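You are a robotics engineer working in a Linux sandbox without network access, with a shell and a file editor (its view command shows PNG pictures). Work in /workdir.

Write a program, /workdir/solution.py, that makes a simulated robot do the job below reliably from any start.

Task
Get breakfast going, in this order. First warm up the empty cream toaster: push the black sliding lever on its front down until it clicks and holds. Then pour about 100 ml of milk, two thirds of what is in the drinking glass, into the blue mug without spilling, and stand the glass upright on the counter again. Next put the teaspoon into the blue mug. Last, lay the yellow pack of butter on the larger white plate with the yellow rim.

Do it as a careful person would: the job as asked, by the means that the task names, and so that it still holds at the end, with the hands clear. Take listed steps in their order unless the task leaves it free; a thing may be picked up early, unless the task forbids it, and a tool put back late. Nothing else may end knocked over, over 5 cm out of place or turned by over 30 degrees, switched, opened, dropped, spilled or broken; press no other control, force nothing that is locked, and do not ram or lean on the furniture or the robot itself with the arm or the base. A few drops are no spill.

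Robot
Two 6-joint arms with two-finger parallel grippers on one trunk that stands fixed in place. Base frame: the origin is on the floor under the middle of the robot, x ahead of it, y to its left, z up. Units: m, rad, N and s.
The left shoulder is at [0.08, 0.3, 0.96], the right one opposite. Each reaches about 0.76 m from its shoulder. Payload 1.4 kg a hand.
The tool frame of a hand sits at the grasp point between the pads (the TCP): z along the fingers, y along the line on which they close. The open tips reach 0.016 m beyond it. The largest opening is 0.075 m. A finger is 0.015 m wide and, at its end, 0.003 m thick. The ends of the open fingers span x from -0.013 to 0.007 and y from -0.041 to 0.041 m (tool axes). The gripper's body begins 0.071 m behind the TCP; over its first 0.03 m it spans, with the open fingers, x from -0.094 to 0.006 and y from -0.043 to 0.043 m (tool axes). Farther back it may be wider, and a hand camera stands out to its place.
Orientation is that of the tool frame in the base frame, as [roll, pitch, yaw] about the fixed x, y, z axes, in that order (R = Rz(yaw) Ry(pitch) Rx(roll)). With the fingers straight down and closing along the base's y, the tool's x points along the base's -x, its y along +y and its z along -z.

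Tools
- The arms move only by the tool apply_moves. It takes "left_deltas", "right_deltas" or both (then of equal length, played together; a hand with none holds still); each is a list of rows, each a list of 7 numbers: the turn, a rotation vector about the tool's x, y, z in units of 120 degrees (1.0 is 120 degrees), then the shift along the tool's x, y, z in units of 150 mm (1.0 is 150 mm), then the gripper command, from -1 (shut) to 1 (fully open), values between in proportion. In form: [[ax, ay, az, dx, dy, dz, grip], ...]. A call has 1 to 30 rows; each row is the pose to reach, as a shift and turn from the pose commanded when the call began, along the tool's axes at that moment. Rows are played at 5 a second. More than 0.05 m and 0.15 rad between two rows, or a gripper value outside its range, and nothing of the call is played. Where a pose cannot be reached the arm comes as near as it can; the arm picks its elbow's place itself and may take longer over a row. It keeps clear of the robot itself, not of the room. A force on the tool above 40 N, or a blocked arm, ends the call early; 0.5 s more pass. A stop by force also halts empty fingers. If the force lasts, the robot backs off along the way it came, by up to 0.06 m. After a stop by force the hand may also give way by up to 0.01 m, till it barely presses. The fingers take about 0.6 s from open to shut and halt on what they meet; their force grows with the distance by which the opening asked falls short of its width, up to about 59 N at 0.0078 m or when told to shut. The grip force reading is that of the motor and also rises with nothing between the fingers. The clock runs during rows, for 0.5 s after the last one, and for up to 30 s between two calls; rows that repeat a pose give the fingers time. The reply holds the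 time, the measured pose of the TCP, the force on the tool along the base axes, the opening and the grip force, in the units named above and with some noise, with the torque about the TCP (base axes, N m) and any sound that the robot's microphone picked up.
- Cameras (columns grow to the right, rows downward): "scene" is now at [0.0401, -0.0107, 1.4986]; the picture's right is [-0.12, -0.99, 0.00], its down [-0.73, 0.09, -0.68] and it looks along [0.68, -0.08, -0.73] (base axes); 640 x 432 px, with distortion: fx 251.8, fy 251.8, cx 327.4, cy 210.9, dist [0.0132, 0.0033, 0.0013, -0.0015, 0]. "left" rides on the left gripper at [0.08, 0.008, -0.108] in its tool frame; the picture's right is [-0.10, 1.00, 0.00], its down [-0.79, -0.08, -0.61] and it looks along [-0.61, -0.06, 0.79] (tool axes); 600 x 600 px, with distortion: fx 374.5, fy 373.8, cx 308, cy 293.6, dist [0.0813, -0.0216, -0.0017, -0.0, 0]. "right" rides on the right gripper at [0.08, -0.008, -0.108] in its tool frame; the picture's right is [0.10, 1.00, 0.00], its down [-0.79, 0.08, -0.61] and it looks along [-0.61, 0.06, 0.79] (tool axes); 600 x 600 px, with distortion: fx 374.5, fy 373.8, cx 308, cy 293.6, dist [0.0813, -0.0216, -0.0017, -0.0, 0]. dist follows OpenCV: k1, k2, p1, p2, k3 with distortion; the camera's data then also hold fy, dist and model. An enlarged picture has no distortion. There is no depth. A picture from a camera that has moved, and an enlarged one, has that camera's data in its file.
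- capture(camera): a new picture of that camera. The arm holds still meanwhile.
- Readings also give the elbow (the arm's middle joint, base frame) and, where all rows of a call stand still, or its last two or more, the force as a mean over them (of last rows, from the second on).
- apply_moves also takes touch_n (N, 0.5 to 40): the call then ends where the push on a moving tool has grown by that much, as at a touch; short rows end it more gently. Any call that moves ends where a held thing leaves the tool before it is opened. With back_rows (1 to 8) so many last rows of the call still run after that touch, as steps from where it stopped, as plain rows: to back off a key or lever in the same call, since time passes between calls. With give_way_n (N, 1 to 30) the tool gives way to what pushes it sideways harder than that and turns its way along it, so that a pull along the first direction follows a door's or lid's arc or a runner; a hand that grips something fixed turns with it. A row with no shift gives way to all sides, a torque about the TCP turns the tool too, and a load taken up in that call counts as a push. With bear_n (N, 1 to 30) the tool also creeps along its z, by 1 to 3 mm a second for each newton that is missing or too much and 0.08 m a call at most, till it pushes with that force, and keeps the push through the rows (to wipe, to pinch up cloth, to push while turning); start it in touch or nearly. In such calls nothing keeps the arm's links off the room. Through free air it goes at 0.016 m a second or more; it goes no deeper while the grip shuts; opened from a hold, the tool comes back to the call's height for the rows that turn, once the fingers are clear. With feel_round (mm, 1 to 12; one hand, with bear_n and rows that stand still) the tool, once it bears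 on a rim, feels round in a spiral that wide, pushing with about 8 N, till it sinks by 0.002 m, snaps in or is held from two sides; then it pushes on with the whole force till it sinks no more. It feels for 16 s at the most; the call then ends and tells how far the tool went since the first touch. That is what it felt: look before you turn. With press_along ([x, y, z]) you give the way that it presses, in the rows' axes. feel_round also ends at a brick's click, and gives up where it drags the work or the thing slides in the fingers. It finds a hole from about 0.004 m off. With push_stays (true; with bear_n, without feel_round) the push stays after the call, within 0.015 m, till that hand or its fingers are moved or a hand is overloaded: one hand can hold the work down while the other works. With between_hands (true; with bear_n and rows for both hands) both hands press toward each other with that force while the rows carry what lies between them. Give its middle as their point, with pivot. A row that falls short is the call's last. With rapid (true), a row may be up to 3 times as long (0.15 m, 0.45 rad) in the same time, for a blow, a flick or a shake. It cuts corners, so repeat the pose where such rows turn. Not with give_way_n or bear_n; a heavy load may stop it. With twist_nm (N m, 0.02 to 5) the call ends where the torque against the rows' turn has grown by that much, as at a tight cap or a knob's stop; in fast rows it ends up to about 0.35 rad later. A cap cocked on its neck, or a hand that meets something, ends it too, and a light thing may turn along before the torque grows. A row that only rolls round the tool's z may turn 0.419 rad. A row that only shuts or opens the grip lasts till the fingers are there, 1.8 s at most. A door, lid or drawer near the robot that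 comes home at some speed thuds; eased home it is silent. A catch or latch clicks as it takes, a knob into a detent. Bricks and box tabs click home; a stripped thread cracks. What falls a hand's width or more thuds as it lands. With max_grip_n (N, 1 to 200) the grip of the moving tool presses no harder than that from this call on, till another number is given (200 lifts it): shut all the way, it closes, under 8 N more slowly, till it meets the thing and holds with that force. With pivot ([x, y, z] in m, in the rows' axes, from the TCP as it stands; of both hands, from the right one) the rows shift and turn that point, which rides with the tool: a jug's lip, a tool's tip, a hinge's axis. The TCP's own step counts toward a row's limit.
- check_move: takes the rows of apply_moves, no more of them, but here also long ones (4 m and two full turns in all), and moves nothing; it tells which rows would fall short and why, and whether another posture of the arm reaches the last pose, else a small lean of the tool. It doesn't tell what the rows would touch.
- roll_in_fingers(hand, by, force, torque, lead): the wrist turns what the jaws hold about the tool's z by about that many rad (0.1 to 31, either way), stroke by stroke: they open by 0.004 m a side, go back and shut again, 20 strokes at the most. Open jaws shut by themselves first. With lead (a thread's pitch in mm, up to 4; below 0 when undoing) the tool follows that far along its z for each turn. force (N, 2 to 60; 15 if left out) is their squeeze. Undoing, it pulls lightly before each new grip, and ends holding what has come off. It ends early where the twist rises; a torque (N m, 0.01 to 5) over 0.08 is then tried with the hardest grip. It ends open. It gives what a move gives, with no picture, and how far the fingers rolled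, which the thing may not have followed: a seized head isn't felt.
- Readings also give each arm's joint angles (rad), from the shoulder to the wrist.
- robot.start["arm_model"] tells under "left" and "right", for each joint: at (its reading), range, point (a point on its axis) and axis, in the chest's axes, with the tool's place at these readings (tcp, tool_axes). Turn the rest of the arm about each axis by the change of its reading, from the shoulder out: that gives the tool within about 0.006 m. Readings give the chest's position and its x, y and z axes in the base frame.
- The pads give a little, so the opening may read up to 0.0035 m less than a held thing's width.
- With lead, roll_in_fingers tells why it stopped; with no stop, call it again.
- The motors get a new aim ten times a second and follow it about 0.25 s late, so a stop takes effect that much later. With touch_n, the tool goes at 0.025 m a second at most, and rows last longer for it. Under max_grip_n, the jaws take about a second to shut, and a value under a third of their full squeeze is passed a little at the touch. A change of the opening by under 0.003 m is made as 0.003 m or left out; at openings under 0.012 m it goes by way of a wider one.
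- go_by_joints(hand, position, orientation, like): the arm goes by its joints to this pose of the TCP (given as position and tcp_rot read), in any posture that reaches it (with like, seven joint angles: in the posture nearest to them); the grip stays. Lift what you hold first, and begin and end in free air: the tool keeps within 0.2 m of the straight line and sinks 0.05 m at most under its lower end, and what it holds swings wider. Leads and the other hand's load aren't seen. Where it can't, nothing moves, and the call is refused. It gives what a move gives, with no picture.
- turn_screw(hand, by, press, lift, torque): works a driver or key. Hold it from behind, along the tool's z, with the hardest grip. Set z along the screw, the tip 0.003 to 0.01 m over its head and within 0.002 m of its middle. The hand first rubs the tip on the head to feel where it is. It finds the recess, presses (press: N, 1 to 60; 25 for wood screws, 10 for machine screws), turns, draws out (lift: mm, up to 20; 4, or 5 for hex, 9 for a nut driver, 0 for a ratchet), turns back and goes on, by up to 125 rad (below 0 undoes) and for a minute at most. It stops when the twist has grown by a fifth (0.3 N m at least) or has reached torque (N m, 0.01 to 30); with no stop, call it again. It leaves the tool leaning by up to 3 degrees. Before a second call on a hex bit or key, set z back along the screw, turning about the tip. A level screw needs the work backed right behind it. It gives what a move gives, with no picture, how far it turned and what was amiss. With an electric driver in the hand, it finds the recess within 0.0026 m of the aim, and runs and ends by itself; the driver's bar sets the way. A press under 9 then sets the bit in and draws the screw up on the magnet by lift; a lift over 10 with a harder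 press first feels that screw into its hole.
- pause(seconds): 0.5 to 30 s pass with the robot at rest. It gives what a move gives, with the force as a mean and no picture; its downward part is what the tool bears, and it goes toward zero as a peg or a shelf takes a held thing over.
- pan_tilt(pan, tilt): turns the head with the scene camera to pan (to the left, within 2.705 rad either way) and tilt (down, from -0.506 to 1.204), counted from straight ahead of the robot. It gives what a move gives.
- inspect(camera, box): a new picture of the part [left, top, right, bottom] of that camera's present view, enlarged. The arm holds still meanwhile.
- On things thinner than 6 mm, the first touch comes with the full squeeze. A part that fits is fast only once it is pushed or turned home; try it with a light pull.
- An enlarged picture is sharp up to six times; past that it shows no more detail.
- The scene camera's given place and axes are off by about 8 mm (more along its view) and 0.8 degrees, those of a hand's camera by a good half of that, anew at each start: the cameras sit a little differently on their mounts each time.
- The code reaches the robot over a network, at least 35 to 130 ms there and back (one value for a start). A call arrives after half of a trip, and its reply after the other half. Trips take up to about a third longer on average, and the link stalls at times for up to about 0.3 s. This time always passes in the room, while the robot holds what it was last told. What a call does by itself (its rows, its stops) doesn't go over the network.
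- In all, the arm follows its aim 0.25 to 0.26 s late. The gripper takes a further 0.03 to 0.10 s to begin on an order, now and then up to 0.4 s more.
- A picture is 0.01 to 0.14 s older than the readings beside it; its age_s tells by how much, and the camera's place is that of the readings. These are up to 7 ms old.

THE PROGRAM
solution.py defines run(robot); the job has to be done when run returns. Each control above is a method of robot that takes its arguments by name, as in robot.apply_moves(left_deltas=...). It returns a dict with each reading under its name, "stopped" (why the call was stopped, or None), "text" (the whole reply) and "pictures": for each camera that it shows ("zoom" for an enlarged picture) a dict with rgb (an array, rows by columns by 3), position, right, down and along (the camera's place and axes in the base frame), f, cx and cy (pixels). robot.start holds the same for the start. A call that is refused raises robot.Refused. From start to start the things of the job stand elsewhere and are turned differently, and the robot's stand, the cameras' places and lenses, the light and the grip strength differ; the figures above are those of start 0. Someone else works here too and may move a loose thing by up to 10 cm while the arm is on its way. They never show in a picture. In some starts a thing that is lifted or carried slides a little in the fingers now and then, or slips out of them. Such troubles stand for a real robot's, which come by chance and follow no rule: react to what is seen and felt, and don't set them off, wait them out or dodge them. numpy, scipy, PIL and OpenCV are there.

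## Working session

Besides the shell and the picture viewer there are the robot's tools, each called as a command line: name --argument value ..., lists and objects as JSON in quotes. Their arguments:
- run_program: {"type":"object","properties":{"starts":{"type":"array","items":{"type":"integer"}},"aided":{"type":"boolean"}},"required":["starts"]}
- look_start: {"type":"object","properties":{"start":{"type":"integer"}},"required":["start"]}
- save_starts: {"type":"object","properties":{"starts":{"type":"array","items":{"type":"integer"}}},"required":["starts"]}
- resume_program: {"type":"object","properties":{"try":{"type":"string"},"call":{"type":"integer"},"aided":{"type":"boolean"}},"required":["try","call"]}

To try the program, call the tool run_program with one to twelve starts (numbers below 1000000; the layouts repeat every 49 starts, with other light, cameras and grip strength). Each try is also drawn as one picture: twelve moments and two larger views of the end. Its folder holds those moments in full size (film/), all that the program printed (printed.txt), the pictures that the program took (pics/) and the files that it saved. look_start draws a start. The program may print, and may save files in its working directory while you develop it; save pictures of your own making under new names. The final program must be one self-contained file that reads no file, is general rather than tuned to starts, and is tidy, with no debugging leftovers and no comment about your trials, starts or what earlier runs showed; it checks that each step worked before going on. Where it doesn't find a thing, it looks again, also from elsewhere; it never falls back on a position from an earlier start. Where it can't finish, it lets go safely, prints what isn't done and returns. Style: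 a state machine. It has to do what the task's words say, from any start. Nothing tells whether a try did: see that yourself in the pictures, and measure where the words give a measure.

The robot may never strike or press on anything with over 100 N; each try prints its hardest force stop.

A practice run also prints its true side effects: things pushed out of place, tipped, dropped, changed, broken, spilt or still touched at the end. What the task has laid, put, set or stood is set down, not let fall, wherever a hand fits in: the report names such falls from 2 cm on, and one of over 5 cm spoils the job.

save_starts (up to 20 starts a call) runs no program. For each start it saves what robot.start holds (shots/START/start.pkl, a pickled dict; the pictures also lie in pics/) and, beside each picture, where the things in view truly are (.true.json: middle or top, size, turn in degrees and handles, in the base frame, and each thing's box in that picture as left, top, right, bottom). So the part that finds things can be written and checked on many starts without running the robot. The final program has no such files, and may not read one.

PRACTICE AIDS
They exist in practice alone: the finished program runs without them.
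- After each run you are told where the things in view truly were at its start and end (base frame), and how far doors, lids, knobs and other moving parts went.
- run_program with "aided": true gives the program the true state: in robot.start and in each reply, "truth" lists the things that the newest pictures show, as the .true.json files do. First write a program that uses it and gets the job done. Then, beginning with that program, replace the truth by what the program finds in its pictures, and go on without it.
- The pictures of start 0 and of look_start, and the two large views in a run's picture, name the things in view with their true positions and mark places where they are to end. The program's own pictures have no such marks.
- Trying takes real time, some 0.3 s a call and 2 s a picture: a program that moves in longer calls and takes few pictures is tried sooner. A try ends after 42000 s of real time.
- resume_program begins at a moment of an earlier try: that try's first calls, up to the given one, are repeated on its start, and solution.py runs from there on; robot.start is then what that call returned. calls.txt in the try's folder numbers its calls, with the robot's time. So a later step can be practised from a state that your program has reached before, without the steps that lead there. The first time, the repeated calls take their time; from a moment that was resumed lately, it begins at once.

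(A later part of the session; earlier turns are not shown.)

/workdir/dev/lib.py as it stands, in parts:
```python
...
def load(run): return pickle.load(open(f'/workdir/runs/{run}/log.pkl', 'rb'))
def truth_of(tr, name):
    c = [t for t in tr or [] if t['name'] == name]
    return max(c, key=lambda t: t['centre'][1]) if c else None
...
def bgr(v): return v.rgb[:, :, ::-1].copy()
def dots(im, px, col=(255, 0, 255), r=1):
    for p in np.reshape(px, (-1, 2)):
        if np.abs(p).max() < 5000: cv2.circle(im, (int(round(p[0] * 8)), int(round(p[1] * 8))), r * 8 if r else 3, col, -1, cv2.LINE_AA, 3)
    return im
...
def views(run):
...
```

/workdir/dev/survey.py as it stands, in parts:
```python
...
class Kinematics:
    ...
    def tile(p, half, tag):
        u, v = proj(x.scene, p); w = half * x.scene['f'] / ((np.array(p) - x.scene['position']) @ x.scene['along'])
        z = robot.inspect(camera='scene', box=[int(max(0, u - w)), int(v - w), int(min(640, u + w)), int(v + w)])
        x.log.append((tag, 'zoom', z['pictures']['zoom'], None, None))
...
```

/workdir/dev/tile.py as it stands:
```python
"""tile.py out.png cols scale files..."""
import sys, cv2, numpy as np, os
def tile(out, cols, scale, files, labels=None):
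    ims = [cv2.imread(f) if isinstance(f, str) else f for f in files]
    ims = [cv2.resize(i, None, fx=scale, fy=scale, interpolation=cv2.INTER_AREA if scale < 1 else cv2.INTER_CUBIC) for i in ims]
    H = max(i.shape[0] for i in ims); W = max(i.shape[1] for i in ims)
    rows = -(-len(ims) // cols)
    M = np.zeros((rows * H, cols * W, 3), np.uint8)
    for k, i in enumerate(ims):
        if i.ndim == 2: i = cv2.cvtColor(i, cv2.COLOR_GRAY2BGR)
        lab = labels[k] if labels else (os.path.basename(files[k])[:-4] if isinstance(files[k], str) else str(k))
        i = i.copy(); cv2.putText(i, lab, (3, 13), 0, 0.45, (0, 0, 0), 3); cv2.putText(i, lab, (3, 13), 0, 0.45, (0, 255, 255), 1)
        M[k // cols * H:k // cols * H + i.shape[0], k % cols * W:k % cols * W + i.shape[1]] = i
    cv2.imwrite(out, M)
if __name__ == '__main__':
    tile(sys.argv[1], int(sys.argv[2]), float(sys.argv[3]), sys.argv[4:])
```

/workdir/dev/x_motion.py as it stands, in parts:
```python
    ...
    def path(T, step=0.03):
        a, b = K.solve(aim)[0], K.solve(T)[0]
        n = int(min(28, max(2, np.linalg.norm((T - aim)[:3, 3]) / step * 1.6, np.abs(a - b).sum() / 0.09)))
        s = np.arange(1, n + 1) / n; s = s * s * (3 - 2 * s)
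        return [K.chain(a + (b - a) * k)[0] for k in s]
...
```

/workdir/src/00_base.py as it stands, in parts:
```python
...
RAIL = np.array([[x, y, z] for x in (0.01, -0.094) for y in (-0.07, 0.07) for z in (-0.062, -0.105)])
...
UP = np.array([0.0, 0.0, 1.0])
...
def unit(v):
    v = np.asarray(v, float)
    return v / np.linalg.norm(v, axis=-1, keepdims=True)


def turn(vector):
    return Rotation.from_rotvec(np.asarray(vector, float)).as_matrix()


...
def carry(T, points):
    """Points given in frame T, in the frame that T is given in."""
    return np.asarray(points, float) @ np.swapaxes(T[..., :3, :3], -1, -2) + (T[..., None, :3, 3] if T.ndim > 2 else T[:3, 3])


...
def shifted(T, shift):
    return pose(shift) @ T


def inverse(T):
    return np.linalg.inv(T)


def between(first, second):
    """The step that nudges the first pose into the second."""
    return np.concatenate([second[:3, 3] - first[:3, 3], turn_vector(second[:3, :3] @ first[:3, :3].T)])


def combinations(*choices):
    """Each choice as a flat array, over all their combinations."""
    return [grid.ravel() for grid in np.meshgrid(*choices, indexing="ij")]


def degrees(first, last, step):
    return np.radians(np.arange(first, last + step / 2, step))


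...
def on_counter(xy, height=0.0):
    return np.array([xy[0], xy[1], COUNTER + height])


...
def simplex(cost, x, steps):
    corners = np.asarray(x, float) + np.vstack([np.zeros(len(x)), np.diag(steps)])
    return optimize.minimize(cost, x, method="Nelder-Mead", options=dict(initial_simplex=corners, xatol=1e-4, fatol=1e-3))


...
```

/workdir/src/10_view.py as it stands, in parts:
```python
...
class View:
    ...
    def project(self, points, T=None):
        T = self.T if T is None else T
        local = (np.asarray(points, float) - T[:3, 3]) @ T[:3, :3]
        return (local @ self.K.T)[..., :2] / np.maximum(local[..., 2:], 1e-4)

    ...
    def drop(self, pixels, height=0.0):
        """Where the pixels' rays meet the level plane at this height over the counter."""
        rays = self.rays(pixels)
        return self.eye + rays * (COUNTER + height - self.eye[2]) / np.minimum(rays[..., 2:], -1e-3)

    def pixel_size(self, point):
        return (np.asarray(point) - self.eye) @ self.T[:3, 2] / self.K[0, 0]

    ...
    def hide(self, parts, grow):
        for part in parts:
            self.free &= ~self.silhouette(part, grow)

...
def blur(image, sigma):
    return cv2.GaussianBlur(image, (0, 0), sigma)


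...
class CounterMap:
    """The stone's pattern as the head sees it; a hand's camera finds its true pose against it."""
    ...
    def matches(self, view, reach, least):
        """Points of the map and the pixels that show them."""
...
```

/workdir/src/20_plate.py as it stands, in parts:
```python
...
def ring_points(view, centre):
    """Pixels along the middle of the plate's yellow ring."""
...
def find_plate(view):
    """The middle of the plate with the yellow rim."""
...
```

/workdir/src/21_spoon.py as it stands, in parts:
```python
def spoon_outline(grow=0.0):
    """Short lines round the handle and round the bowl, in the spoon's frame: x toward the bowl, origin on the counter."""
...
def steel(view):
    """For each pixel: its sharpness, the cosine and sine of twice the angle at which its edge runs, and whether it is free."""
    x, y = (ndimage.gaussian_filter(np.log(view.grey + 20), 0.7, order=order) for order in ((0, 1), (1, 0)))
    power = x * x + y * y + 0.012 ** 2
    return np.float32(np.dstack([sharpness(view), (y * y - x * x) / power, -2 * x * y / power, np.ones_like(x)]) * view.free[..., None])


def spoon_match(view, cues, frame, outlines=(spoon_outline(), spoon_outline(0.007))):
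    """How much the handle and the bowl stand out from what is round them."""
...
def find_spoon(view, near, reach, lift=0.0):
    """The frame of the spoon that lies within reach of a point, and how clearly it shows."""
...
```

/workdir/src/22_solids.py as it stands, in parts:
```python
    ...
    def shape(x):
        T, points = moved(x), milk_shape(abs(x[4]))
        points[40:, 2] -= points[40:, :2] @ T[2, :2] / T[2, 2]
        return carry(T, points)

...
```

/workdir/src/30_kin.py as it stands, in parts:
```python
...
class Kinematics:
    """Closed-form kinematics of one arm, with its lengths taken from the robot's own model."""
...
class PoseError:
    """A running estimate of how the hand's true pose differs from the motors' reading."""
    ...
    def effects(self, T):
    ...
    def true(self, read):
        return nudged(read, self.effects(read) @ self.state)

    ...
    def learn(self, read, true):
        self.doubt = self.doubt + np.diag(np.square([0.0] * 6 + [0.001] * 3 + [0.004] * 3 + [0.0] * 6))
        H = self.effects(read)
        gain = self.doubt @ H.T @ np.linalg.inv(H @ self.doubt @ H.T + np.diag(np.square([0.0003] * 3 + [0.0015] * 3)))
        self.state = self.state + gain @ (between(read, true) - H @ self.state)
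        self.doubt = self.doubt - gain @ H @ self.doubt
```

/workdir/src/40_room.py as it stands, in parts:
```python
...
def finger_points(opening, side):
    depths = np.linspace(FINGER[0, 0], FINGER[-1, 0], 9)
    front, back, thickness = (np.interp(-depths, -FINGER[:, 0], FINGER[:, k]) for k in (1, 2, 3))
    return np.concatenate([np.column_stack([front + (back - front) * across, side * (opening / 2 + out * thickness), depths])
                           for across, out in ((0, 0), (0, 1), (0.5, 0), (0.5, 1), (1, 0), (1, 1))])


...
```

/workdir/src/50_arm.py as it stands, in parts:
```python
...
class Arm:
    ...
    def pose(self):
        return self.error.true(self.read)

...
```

View /tmp/a.png

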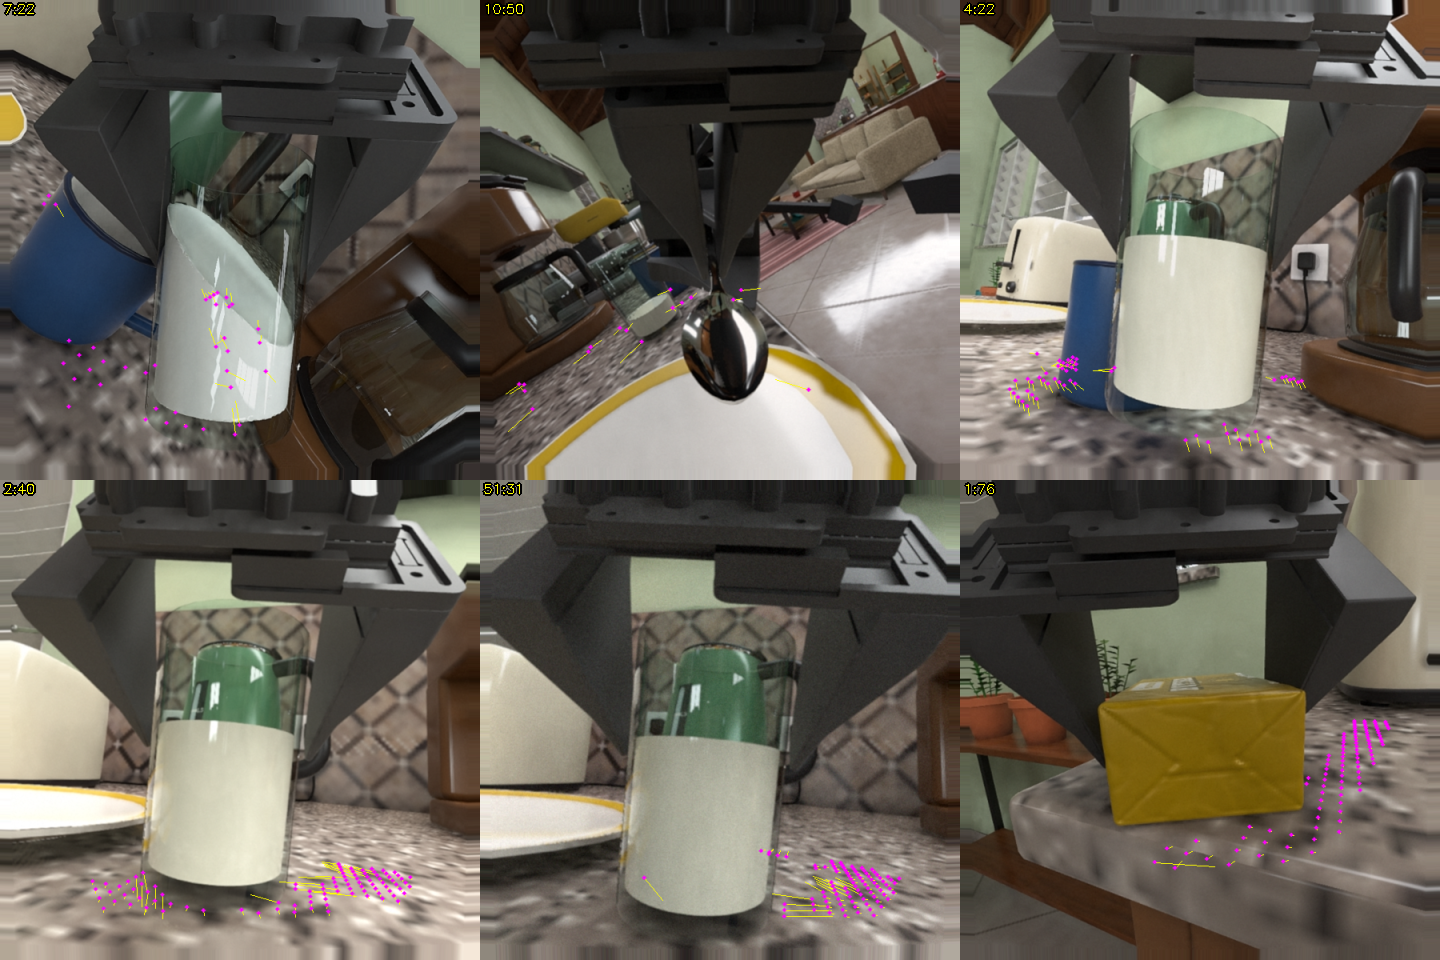

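```bash
cd /workdir/dev; cat > /tmp/t27.py <<'EOF'
import sys; sys.path.insert(0,'/workdir/dev')
from lib import *
NECK=np.array([0,0,0.01])
def pinched(frame):
    R=turn(np.cross(frame[:3,0],unit(frame[:3,0]*(1,0,1))))@frame[:3,:3]
    return pose(carry(frame,NECK)*(1,0,1),R)@pose(-NECK)
def slid(frame,x): return pose((x[0],0,x[1]),turn([0,x[2],0]))@frame
def fit(views,frame_at,seeds,steps,prior):
    cues=[[blur(steel(v),size) for size in (max(0.0015/v.pixel_size(frame_at(seeds[0])[:3,3]),1.5),0.8)] for v in views]
    found=[]
    for x in seeds:
        for k,step in enumerate((3,1)):
            r=simplex(lambda x: prior(x)-sum(spoon_match(v,c[k],frame_at(x)).sum() for v,c in zip(views,cues))/2,x,step*np.array(steps)); x=r.x
        found.append((-r.fun,x,[spoon_match(v,c[1],frame_at(x)).round(2) for v,c in zip(views,cues)]))
    return max(found,key=lambda f:f[0])
ims=[];names=[]
for s in '0 1 2 4 5 6 10 51'.split():
    L=views(s); p=[i for i,e in enumerate(L) if e['by']=='pass_spoon'][0]; h=p-2
    t=truth_of(L[h-2]['truth'],'teaspoon'); F=find_spoon(L[h-2]['view'],on_counter(t['centre']),0.03)[0]
    f0=inverse(L[h]['pose'])@F; f=pinched(f0)
    print(s,'neck',1000*carry(f0,NECK).round(4),'th %.0f skew %.1f'%(np.degrees(np.arctan2(f[0,0],f[2,0])),np.degrees(f0[1,0])))
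    z=L[p+1]['view']; z.free[:]=True
    T=L[p]['pose']; corners=np.column_stack(combinations(*[[-1,1]]*3))
    z.hide([carry(T,q) for q in [finger_points(0.005,-1),finger_points(0.005,1),RAIL,corners*(0.03,0.03,0.05)+(-0.044,0,-0.15)]],4)
    for name,vs,T in (('lift',[L[h+1]['view']],L[h+1]['pose']),('pass',[L[p]['view']],L[p]['pose']),('both',[L[p]['view'],z],L[p]['pose'])):
        t0=time.time()
        seeds=[(0,0,0)]+[(0.008*np.cos(a),0.008*np.sin(a),0) for a in degrees(0,270,90)]+[(0,0,0.2),(0,0,-0.2)]
        sc,x,m=fit(vs,lambda x:T@slid(f,x),seeds,(0.001,0.001,0.02),lambda x:0.03*np.sum(np.square(np.array(x)/(0.01,0.01,0.2))))
        print('   ',name,'%.2f'%sc,'%.1f %.1f %.1f°'%(1000*x[0],1000*x[1],np.degrees(x[2])),*m,'%.1fs'%(time.time()-t0))
    for v in vs:
        im=bgr(v)
        for G,col in ((f,(0,255,255)),(slid(f,x),(255,0,255))): dots(im,v.project(carry(T@G,np.concatenate(spoon_outline())[::2,0])),col,1)
        c=np.int32(v.project((T@f)[:3,3])).clip(150,np.array(im.shape[1::-1])-150); im=im[c[1]-150:c[1]+150,c[0]-150:c[0]+150]
        ims.append(im.copy()); names.append(s)
tile('/tmp/a.png',6,0.9,ims,names)
EOF
python3 /tmp/t27.py
```

```text
0 neck [-1.4  0.7  8.2] th -100 skew 0.1
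    lift 0.38 1.8 4.3 -1.7° [0.77 0.  ] 0.4s
    pass 0.35 0.1 2.9 -1.8° [0.7  0.01] 0.4s
    both 0.92 2.7 1.4 -1.4° [0.65 0.01] [0.68 0.5 ] 0.7s
1 neck [-1.5 -0.1 10.8] th -80 skew -0.0
    lift 0.34 -3.9 3.8 0.7° [0.7 0. ] 0.4s
    pass 0.32 -3.0 -0.7 4.3° [ 0.65 -0.  ] 0.4s
    both 0.74 -3.1 -1.1 -0.0° [0.61 0.  ] [0.55 0.33] 0.7s
2 neck [-1.3 -0.   9.2] th 105 skew 0.1
    lift 0.27 1.2 4.3 -6.3° [0.11 0.46] 0.4s
    pass 0.24 0.5 5.1 -7.5° [0.11 0.4 ] 0.4s
    both 0.63 0.8 4.5 -8.1° [0.11 0.4 ] [0.79 0.  ] 0.8s
4 neck [-2.5  1.1  7.2] th 105 skew -0.1
    lift 0.25 -0.5 1.8 -0.3° [0.05 0.44] 0.4s
    pass 0.11 -2.4 2.5 -0.0° [0.03 0.2 ] 0.4s
    both 0.73 -1.1 -0.0 -1.4° [0.03 0.14] [0.62 0.68] 0.6s
5 neck [-1.7 -0.3  8.3] th 85 skew 0.1
    lift 0.33 0.5 1.5 1.3° [0.11 0.56] 0.4s
    pass 0.39 0.7 -3.1 -0.2° [0.07 0.71] 0.4s
    both 0.75 0.1 -1.6 1.7° [0.07 0.7 ] [0.74 0.  ] 0.7s
6 neck [-2.4  1.5  7.1] th 105 skew -0.0
    lift 0.30 0.8 -1.5 -2.0° [0.04 0.55] 0.4s
    pass 0.28 0.4 -1.5 -0.9° [0.05 0.5 ] 0.4s
    both 0.56 1.4 -2.1 -1.3° [0.06 0.5 ] [0.56 0.  ] 0.7s
10 neck [-0.6 -0.3 11.1] th 115 skew -0.3
    lift 0.34 0.1 -3.3 -2.0° [0.05 0.64] 0.4s
    pass 0.39 1.5 -1.5 0.3° [0.1  0.67] 0.3s
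    both 0.39 1.3 -1.2 -0.1° [0.1  0.67] [0.01 0.  ] 0.7s
51 neck [-1.3 -0.1 10.4] th 105 skew 0.1
    lift 0.28 -1.6 5.1 -7.6° [0.08 0.53] 0.4s
    pass 0.30 -2.1 4.4 -9.5° [0.1  0.56] 0.4s
    both 0.46 -1.7 18.3 5.0° [0.25 0.43] [0.46 0.  ] 0.8s
```

View /tmp/a.png

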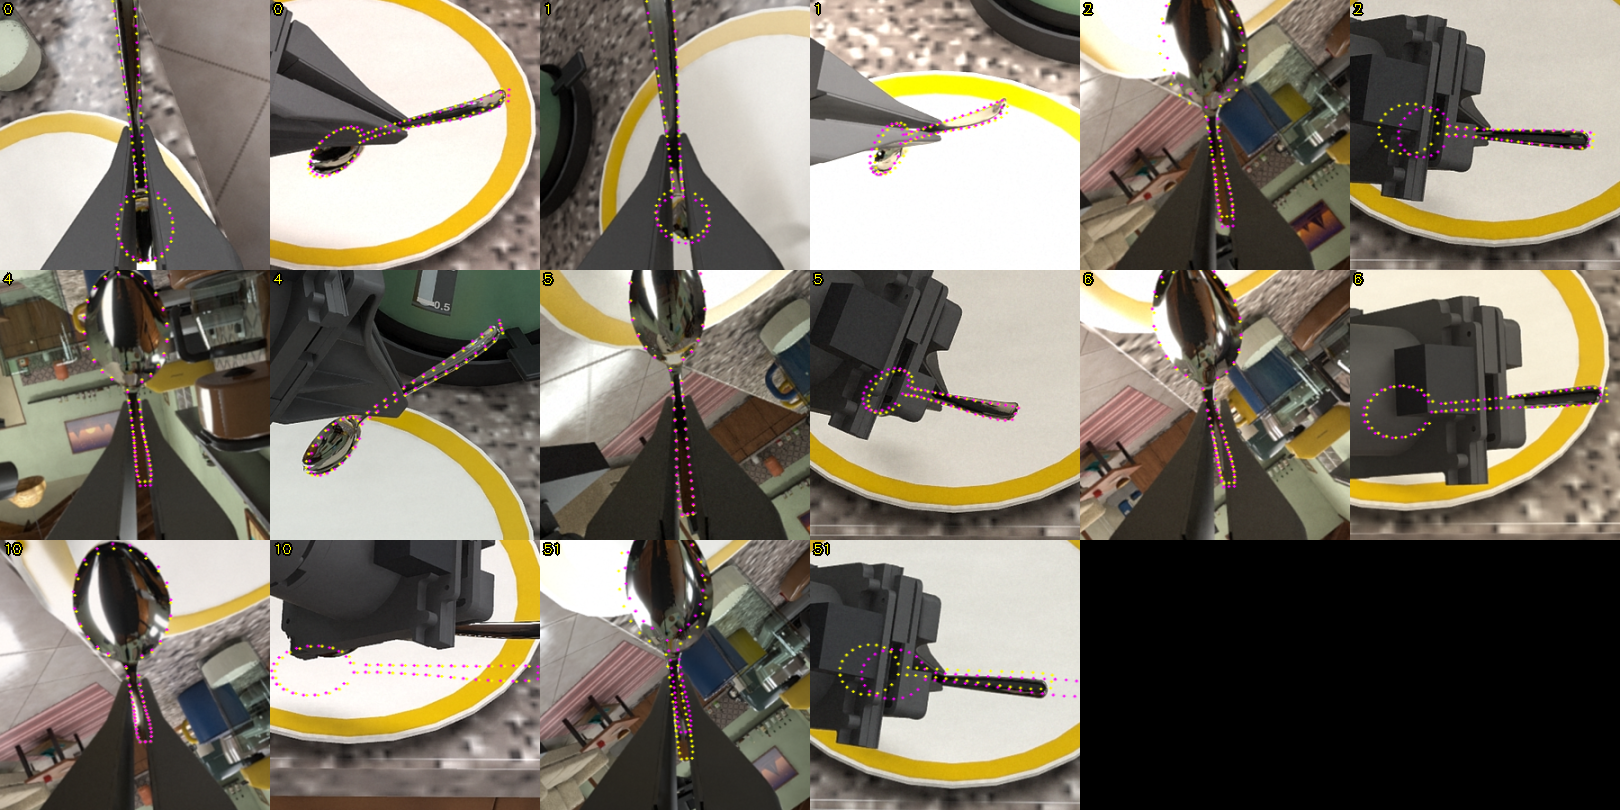

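```bash
cd /workdir/dev; cat > /tmp/t28.py <<'EOF'
import sys; sys.path.insert(0,'/workdir/dev')
from lib import *
for s in sys.argv[1:]:
    L=views(s); st=pickle.load(open(f'/workdir/shots/{int(s)%49}/start.pkl','rb'))
    k=24 if s=='2' else 0; M=CounterMap([e['view'] for e in L[k:k+4]])
    E={c:PoseError(Kinematics(st['arm_model'][c],np.array(st['chest position']))) for c in('left','right')}
    for i,e in enumerate(L):
        if e['cam']=='zoom': continue
        v=e['view']; er=E[e['cam']]; pred=er.true(e['read']); T=v.T@inverse(e['mount']); d=between(pred,T)
        H=er.effects(e['read']); S=H@er.doubt@H.T
        if v.located:
            pts,px=M.matches(v,4,0.5); ev=np.sqrt(np.linalg.eigvalsh(np.cov(pts[:,:2].T)))
            er.learn(e['read'],T)
            if np.linalg.norm(d[:3])>0.005 or np.linalg.norm(d[3:])>0.03: print(s,i,e['cam'],e['by'],(1000*d[:3]).round(1),np.degrees(d[3:]).round(1),'sd',(1000*np.sqrt(np.diag(S))[:3]).round(1),np.degrees(np.sqrt(np.diag(S))[3:]).round(1),'n',len(pts),(1000*ev).round())
EOF
python3 /tmp/t28.py 10 4 51 5 6
```

```text
10 6 left ready [-10.  -16.3   3.8] [-2.5 -2.   0. ] sd [14.4 14.3  7.3] [2.2 2.3 2.2] n 151 [ 78. 148.]
10 7 left press_lever [-3.3 -3.9  1.7] [ 0.2  0.2 -0.4] sd [2.1 1.8 1.8] [0.3 0.2 0.2] n 166 [24. 32.]
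10 11 right ready [ -8.2 -16.6  -8.1] [-1.2  2.7 -1.7] sd [14.7 14.1  6.5] [2.2 2.3 2.2] n 157 [ 62. 145.]
10 13 right approach [-2.1  5.9  0.1] [-0.2  0.   0.5] sd [2.8 1.7 3. ] [0.4 0.2 0.3] n 106 [60. 98.]
10 40 left approach [-0.5  4.9 -3.5] [-0.4 -0.2 -0.3] sd [1.8 1.1 1.1] [0.3 0.3 0.2] n 152 [ 64. 152.]
10 45 left pass_spoon [ -5.1  11.  -20.1] [1.4 1.3 0.7] sd [2.1 2.2 1.2] [0.6 0.5 0.2] n 93 [30. 65.]
10 53 left pass_spoon [ 7.3 -9.7 19.6] [-2.  -2.5 -0. ] sd [0.4 0.3 0.3] [0.1 0.1 0.1] n 112 [32. 99.]
10 64 left approach [-4.2 -7.  -5.2] [-2.2  0.5 -0.7] sd [1.3 1.  1. ] [0.2 0.2 0.1] n 154 [ 53. 106.]
10 70 left lay_butter [ 3.3  2.1 18.5] [-1.7 -2.1  0.6] sd [0.9 0.7 0.9] [0.1 0.1 0.1] n 87 [ 35. 150.]
4 6 left ready [-19.2   9.   -2.9] [-0.3 -1.6  0.6] sd [14.5 14.3  6.8] [2.2 2.3 2.2] n 89 [ 85. 157.]
4 7 left press_lever [ 6.  -5.1  1.1] [ 0.2  0.2 -0.6] sd [2.2 1.9 1.6] [0.5 0.3 0.2] n 135 [ 57. 163.]
4 13 right ready [ -7.9   5.5 -11.7] [-3.1  0.4  1.8] sd [14.7 14.2  6. ] [2.3 2.2 2.2] n 215 [ 85. 147.]
4 15 right approach [3.4 2.2 4.1] [ 0.9 -0.   0.6] sd [2.5 1.8 3.5] [0.4 0.3 0.3] n 85 [42. 85.]
4 27 right weigh_glass [ 3.1  2.7 -4.2] [-0.2 -0.   0.4] sd [0.7 1.4 1.4] [0.2 0.2 0.2] n 35 [56. 90.]
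4 39 left pass_spoon [15.6 -4.5  0.7] [ 1.1 -1.2  1.2] sd [1.9 2.5 1.3] [0.4 0.5 0.2] n 107 [38. 72.]
4 41 right pass_spoon [-1.7 -3.9  3.6] [ 0.  -0.5  0.1] sd [0.9 0.8 0.9] [0.1 0.1 0.1] n 113 [ 60. 111.]
4 47 left pass_spoon [-4.8 -2.1 -0.7] [-0.  -0.  -0.2] sd [0.4 0.3 0.4] [0.1 0.1 0.1] n 104 [30. 71.]
4 50 right put_spoon [ 2.7  4.  -3.6] [0.5 0.  0.3] sd [0.8 0.7 0.8] [0.1 0.1 0.1] n 98 [ 48. 169.]
51 18 right seek [ 5.5 -4.2  1.4] [-2.  -1.4  1.3] sd [14.7 13.8  6.8] [2.2 2.3 2.2] n 139 [ 80. 131.]
51 22 left ready [-0.6 -6.5  2.8] [ 1.7 -1.3 -0.2] sd [14.6 14.3  6.5] [2.2 2.3 2.2] n 112 [122. 152.]
51 23 left press_lever [ 0.1 -3.6 -7.7] [-0.2  0.2 -0.6] sd [2.4 1.9 2.1] [0.4 0.3 0.2] n 144 [ 50. 162.]
51 29 right approach [-6.9  0.2  0. ] [-0.   0.1  0.2] sd [1.5 0.7 0.9] [0.2 0.1 0.1] n 140 [52. 69.]
51 38 right pour_milk [-5.1  4.6  1.4] [-0.1  0.3 -0.1] sd [0.7 1.2 1. ] [0.1 0.2 0.2] n 98 [ 75. 184.]
51 53 left pass_spoon [-2.9  2.6  5.1] [ 1.2  0.1 -0.1] sd [2.1 2.1 1.3] [0.2 0.3 0.2] n 27 [22. 29.]
5 6 left ready [-0.2  4.1  4.1] [ 2.4 -1.  -3.7] sd [14.6 14.3  6.5] [2.2 2.3 2.2] n 150 [115. 150.]
5 7 left press_lever [ 4.  -4.5 -8.4] [ 0.2  0.4 -0.4] sd [2.4 2.  2.1] [0.5 0.3 0.2] n 158 [ 53. 159.]
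5 11 right ready [ 1.5  9.1 -3.5] [ 1.9  0.6 -6.7] sd [14.6 14.2  6.4] [2.2 2.3 2.2] n 195 [107. 115.]
5 40 left approach [ 1.4 -3.7 -4.6] [ 1.  -1.7  0.6] sd [2.7 2.7 1.5] [0.8 0.7 0.3] n 171 [31. 71.]
5 45 left pass_spoon [2.9 5.  0.7] [ 0.4 -0.6  0.1] sd [1.1 1.8 0.9] [0.1 0.3 0.1] n 115 [33. 68.]
5 64 left approach [-1.8  3.2  5.3] [ 0.2 -1.   0.5] sd [1.4 1.5 1.3] [0.2 0.2 0.1] n 151 [ 71. 101.]
5 71 left set_down [3.1 4.7 1.2] [-0.   0.5 -1.2] sd [0.3 0.3 0.3] [0.1 0.1 0.1] n 66 [ 18. 140.]
6 6 left ready [-13.5  13.   -2. ] [ 0.4  0.6 -1.4] sd [14.6 14.2  6.4] [2.2 2.3 2.2] n 113 [ 99. 152.]
6 7 left press_lever [ -1.7 -12.   -1.2] [-0.2  0.1 -0.8] sd [2.4 2.  2. ] [0.5 0.3 0.2] n 143 [ 57. 165.]
6 11 right ready [-10.6  17.5   2.1] [ 1.8 -5.1  0.6] sd [14.7 14.2  6.2] [2.2 2.3 2.2] n 119 [ 95. 144.]
6 13 right approach [-7.2 -5.1  3.3] [-0.1  0.3  0.4] sd [2.8 2.  3. ] [0.3 0.2 0.2] n 80 [56. 90.]
6 20 right weigh_glass [ 3.4 -3.6  1.4] [-0.7  0.3 -0.1] sd [2.4 2.2 2. ] [0.8 0.5 0.4] n 121 [ 39. 126.]
6 22 right pour_milk [-1.4  5.6  2.6] [-0.3  0.5  0.1] sd [0.6 1.4 1. ] [0.1 0.2 0.2] n 139 [ 92. 126.]
6 32 left approach [ 0.7 -3.1 -6.5] [-0.6 -0.3 -0. ] sd [1.4 0.9 1.1] [0.2 0.1 0.2] n 182 [ 55. 139.]
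6 37 left pass_spoon [-1.  -7.9  8.3] [-0.  -0.6  0.7] sd [2.3 2.4 1.6] [0.5 0.5 0.3] n 83 [39. 97.]
6 48 right put_spoon [ 3.4 -0.1  7.4] [ 0.1 -2.4  0.3] sd [1.2 0.9 0.7] [0.1 0.1 0.1] n 162 [ 82. 186.]
6 50 right put_spoon [-1.8  1.6 -9.4] [0.4 2.1 0.1] sd [0.5 0.3 0.3] [0.1 0.1 0.1] n 153 [ 96. 180.]
```

```bash
cd /workdir/dev; cat > /tmp/t29.py <<'EOF'
import sys; sys.path.insert(0,'/workdir/dev')
from lib import *
ims=[];names=[]
for s,i in (('10',45),('10',70),('4',39),('6',37),('6',48),('10',53)):
    L=views(s); k=24 if s=='2' else 0; M=CounterMap([e['view'] for e in L[k:k+4]])
    v=L[i]['view']; im=bgr(v); pts,px=M.matches(v,4,0.5); d=(v.drop(px)-pts)[:,:2]*1000
    for a,b in zip(px,v.project(pts)): cv2.line(im,tuple(np.int32(a)),tuple(np.int32(a+5*(b-a))),(0,255,255),1)
    dots(im,px,r=1)
    r=np.linalg.norm(pts-v.eye,axis=1)
    print(s,i,len(pts),'eye',v.eye,'range',r.min().round(2),r.max().round(2),'res',np.median(np.abs(d),0).round(2),'pts',pts.min(0)[:2],pts.max(0)[:2])
    ims.append(im[:470][::-1,::-1].copy()); names.append('%s:%d'%(s,i))
tile('/tmp/a.png',3,0.85,ims,names)
EOF
python3 /tmp/t29.py
```

```text
10 45 93 eye [0.5218 0.0312 0.9784] range 0.26 0.42 res [0.11 0.25] pts [ 0.4942 -0.3748] [ 0.7472 -0.2097]
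10 70 87 eye [0.5054 0.026  0.9788] range 0.29 0.42 res [0.17 0.15] pts [ 0.5929 -0.3469] [ 0.8794 -0.017 ]
4 39 107 eye [0.5531 0.0565 0.9931] range 0.27 0.48 res [0.12 0.21] pts [ 0.4467 -0.3704] [ 0.7475 -0.1782]
6 37 83 eye [0.4633 0.0929 0.9818] range 0.23 0.44 res [0.18 0.24] pts [ 0.4366 -0.3338] [ 0.7248 -0.1173]
6 48 162 eye [ 0.3685 -0.3555  1.149 ] range 0.36 0.68 res [0.07 0.09] pts [ 0.56   -0.7399] [ 0.8807 -0.1404]
10 53 112 eye [0.5189 0.0539 1.0297] range 0.27 0.54 res [0.15 0.1 ] pts [ 0.4942 -0.3685] [ 0.8305 -0.1722]
```

View /tmp/a.png

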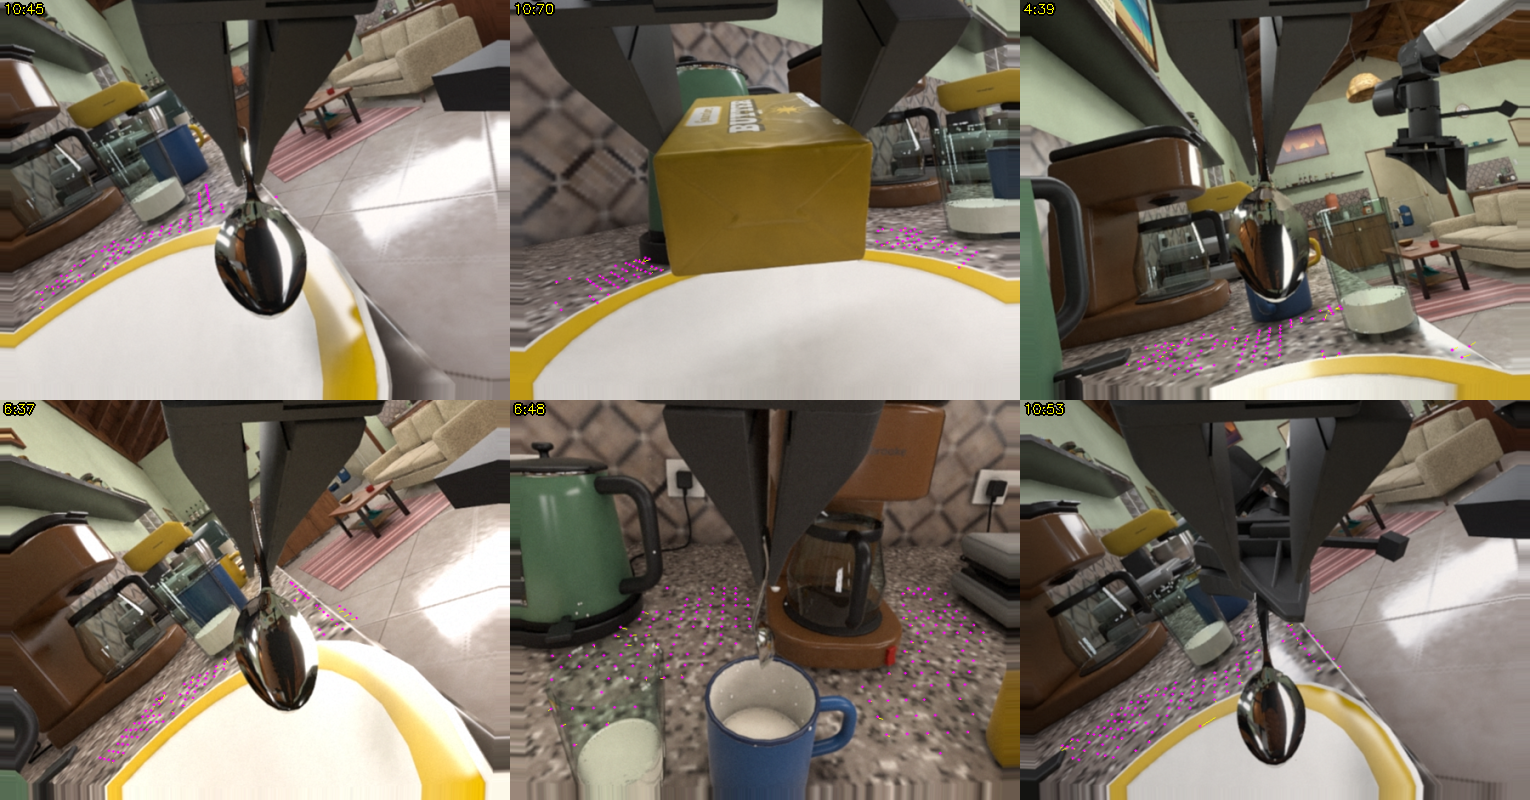

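```bash
cd /workdir/dev; cat > /tmp/t30.py <<'EOF'
# cache: per look, stone matches and ring pixels (found at the recorded pose)
import sys; sys.path.insert(0,'/workdir/dev')
from lib import *
out={}
for s in '0 1 2 4 5 6 7 10 51'.split():
    L=views(s); st=pickle.load(open(f'/workdir/shots/{int(s)%49}/start.pkl','rb'))
    k=24 if s=='2' else 0; M=CounterMap([e['view'] for e in L[k:k+4]]); plate=find_plate(L[k+1]['view']); rows=[]
    final={c:[e['mount'] for e in L if e['cam']==c][-1] for c in('left','right')}
    for i,e in enumerate(L):
        if e['cam']=='zoom': continue
        v=e['view']; pts,px=M.matches(v,4 if v.located else 12,0.5)
        if len(pts)>=8:
            good=cv2.estimateAffine2D(v.drop(px)[:,:2]*1000,pts[:,:2]*1000,ransacReprojThreshold=1.5)[1].ravel()>0
            if good.sum()<max(15,0.5*len(good)): good[:]=False
            pts,px=pts[good],px[good]
        else: pts,px=pts[:0],px[:0]
        T=v.T; best=np.zeros((0,2))
        for dz in (0,0.008,-0.008,0.016,-0.016):
            v.T=shifted(T,dz*UP); r=ring_points(v,plate)
            if len(r)>len(best)+3: best=r
        v.T=T
        rows.append(dict(i=i,cam=e['cam'],by=e['by'],read=e['read'],mount=final[e['cam']],T=T,K=v.K,pts=pts,px=px,ring=best,located=v.located))
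    out[s]=dict(rows=rows,plate=plate,st={k:st[k] for k in('arm_model','chest position')})
    print(s,' '.join('%d:%d/%d'%(r['i'],len(r['pts']),len(r['ring'])) for r in rows))
pickle.dump(out,open('/tmp/looks.pkl','wb'))
EOF
python3 /tmp/t30.py
```

```text
0 6:73/46 7:165/5 8:121/0 11:97/61 13:61/30 14:82/23 15:98/15 16:102/15 17:95/15 18:96/16 20:118/0 22:109/0 23:116/0 25:122/0 26:89/18 27:79/19 28:99/14 32:184/12 33:195/10 34:233/6 35:185/7 36:177/8 37:136/32 39:115/63 40:74/61 42:93/32 43:85/70 44:107/77 45:130/8 48:118/0 50:49/0 52:76/0 56:122/0 57:103/0 58:130/0 59:140/0 60:94/0 62:96/16 63:18/11 64:0/0
1 6:66/43 7:180/0 8:136/0 11:132/53 13:122/22 14:143/17 15:135/12 16:102/12 17:106/12 18:88/14 20:122/0 22:135/0 23:129/0 25:116/0 26:117/0 28:109/0 30:142/0 31:136/0 33:123/0 34:107/21 35:110/24 36:108/18 40:150/23 41:143/15 42:206/0 43:187/0 44:174/0 45:193/0 46:194/0 50:164/37 51:178/31 52:162/27 53:181/24 54:193/30 55:173/10 57:145/57 58:108/48 60:53/7 61:99/46 62:112/46 63:120/12 66:158/0 68:175/0 70:155/0 74:115/0 75:109/0 76:91/0 77:139/0 78:142/0 80:83/14 81:0/4 82:0/0
2 18:128/10 19:112/0 20:150/22 21:161/0 22:127/60 23:124/0 31:109/57 32:162/0 33:109/0 36:167/62 38:129/40 39:137/28 40:59/4 41:55/4 42:55/4 43:133/6 45:73/0 47:117/0 48:136/0 50:76/0 51:93/6 52:98/4 53:59/4 57:108/9 58:114/0 59:82/0 60:93/0 61:88/16 62:34/12 64:120/89 65:106/51 67:34/12 68:95/52 69:102/53 70:49/15 73:157/0 75:138/0 77:141/0 81:120/39 82:128/26 83:86/0 84:91/0 85:90/0 87:83/16 88:30/7 89:0/0
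4 6:75/34 7:131/6 8:130/0 11:0/0 12:0/0 13:203/45 15:80/21 16:101/15 17:86/7 18:76/5 19:74/5 20:88/5 22:0/6 24:28/0 25:83/0 27:32/0 28:63/13 29:86/11 30:81/8 34:167/54 35:188/35 36:171/4 37:210/10 38:180/43 39:97/8 41:112/43 42:124/38 44:93/6 45:121/35 46:124/35 47:96/11 50:97/0 52:31/0 54:66/0 58:115/0 59:163/0 62:120/0 63:163/0 66:121/0 67:170/0 70:122/0 71:163/0 74:123/0 75:163/0 78:120/0 79:160/0
5 6:129/58 7:155/4 8:144/0 11:177/58 13:72/26 14:93/19 15:92/13 16:85/13 17:87/13 18:81/16 20:81/0 22:137/0 23:156/0 25:93/0 26:95/0 28:99/0 30:160/0 31:128/0 33:82/0 34:71/19 35:86/18 36:96/14 40:169/18 41:153/10 42:201/0 43:191/0 44:182/0 45:110/18 47:122/75 48:86/69 50:95/18 51:119/75 52:132/81 53:104/0 56:146/0 58:111/0 60:142/0 64:140/0 65:112/0 66:73/0 67:88/0 68:105/0 70:96/15 71:53/10 72:0/0
6 6:89/46 7:135/4 8:108/0 11:111/56 13:73/21 14:71/15 15:61/0 16:60/0 17:58/0 18:61/0 20:121/0 22:139/0 23:138/0 25:98/0 26:58/0 27:75/0 28:80/0 32:157/39 33:175/23 34:118/7 35:119/8 36:147/38 37:71/9 39:107/70 40:85/50 42:64/14 43:74/51 44:69/53 45:105/25 48:160/0 50:147/0 52:167/0
7 6:72/28 7:117/8 8:44/0 11:127/65 13:102/19 14:149/16 15:93/6 16:92/5 17:92/5 18:123/5 20:58/0 22:16/0 23:85/0 25:88/0 26:49/14 27:50/7 28:81/6 32:166/41 33:167/17 34:181/0 35:214/0 36:149/16 37:185/0 38:212/0 41:166/43 42:164/20 43:184/0 44:206/0 45:138/14 46:178/0 47:206/0 50:160/45 51:138/23 52:198/0 53:223/0 54:137/17 55:190/0 56:223/0 59:155/48 60:148/20 61:180/0 62:205/0 63:136/14 64:178/0 65:207/0 68:149/45 69:137/24 70:180/0 71:212/0 72:127/15 73:179/0 74:216/0 77:141/46 78:128/14 79:168/0 80:205/0 81:128/14 82:233/0 83:205/0
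10 6:134/50 7:164/0 8:0/0 11:132/47 13:98/19 14:131/0 15:118/0 16:125/0 17:126/0 18:115/0 20:117/0 22:94/0 23:117/0 25:98/0 26:99/0 28:95/0 30:128/0 31:146/0 33:73/0 34:106/0 35:137/0 36:134/0 40:149/35 41:145/29 42:180/15 43:175/15 44:148/23 45:89/20 47:94/26 48:30/11 50:0/0 51:24/21 52:27/24 53:110/21 56:171/0 58:157/0 60:142/0 64:153/0 65:148/0 66:95/0 67:122/0 68:116/0 70:77/23 71:0/0 72:0/0
51 18:126/10 19:94/0 22:86/60 23:140/0 24:121/0 27:119/56 29:112/25 30:114/15 31:62/4 32:61/4 33:59/4 34:88/4 36:82/0 38:87/0 39:99/9 41:89/0 42:102/4 43:99/4 44:81/6 48:118/13 49:116/0 50:87/0 51:106/0 52:106/19 53:25/10 55:101/80 56:152/59 58:24/12 59:95/58 60:96/59 61:45/16 64:146/0 66:162/0 68:151/0 72:124/40 73:110/25 74:97/0 75:75/0 76:94/0 78:83/17 79:0/9 80:0/0
```

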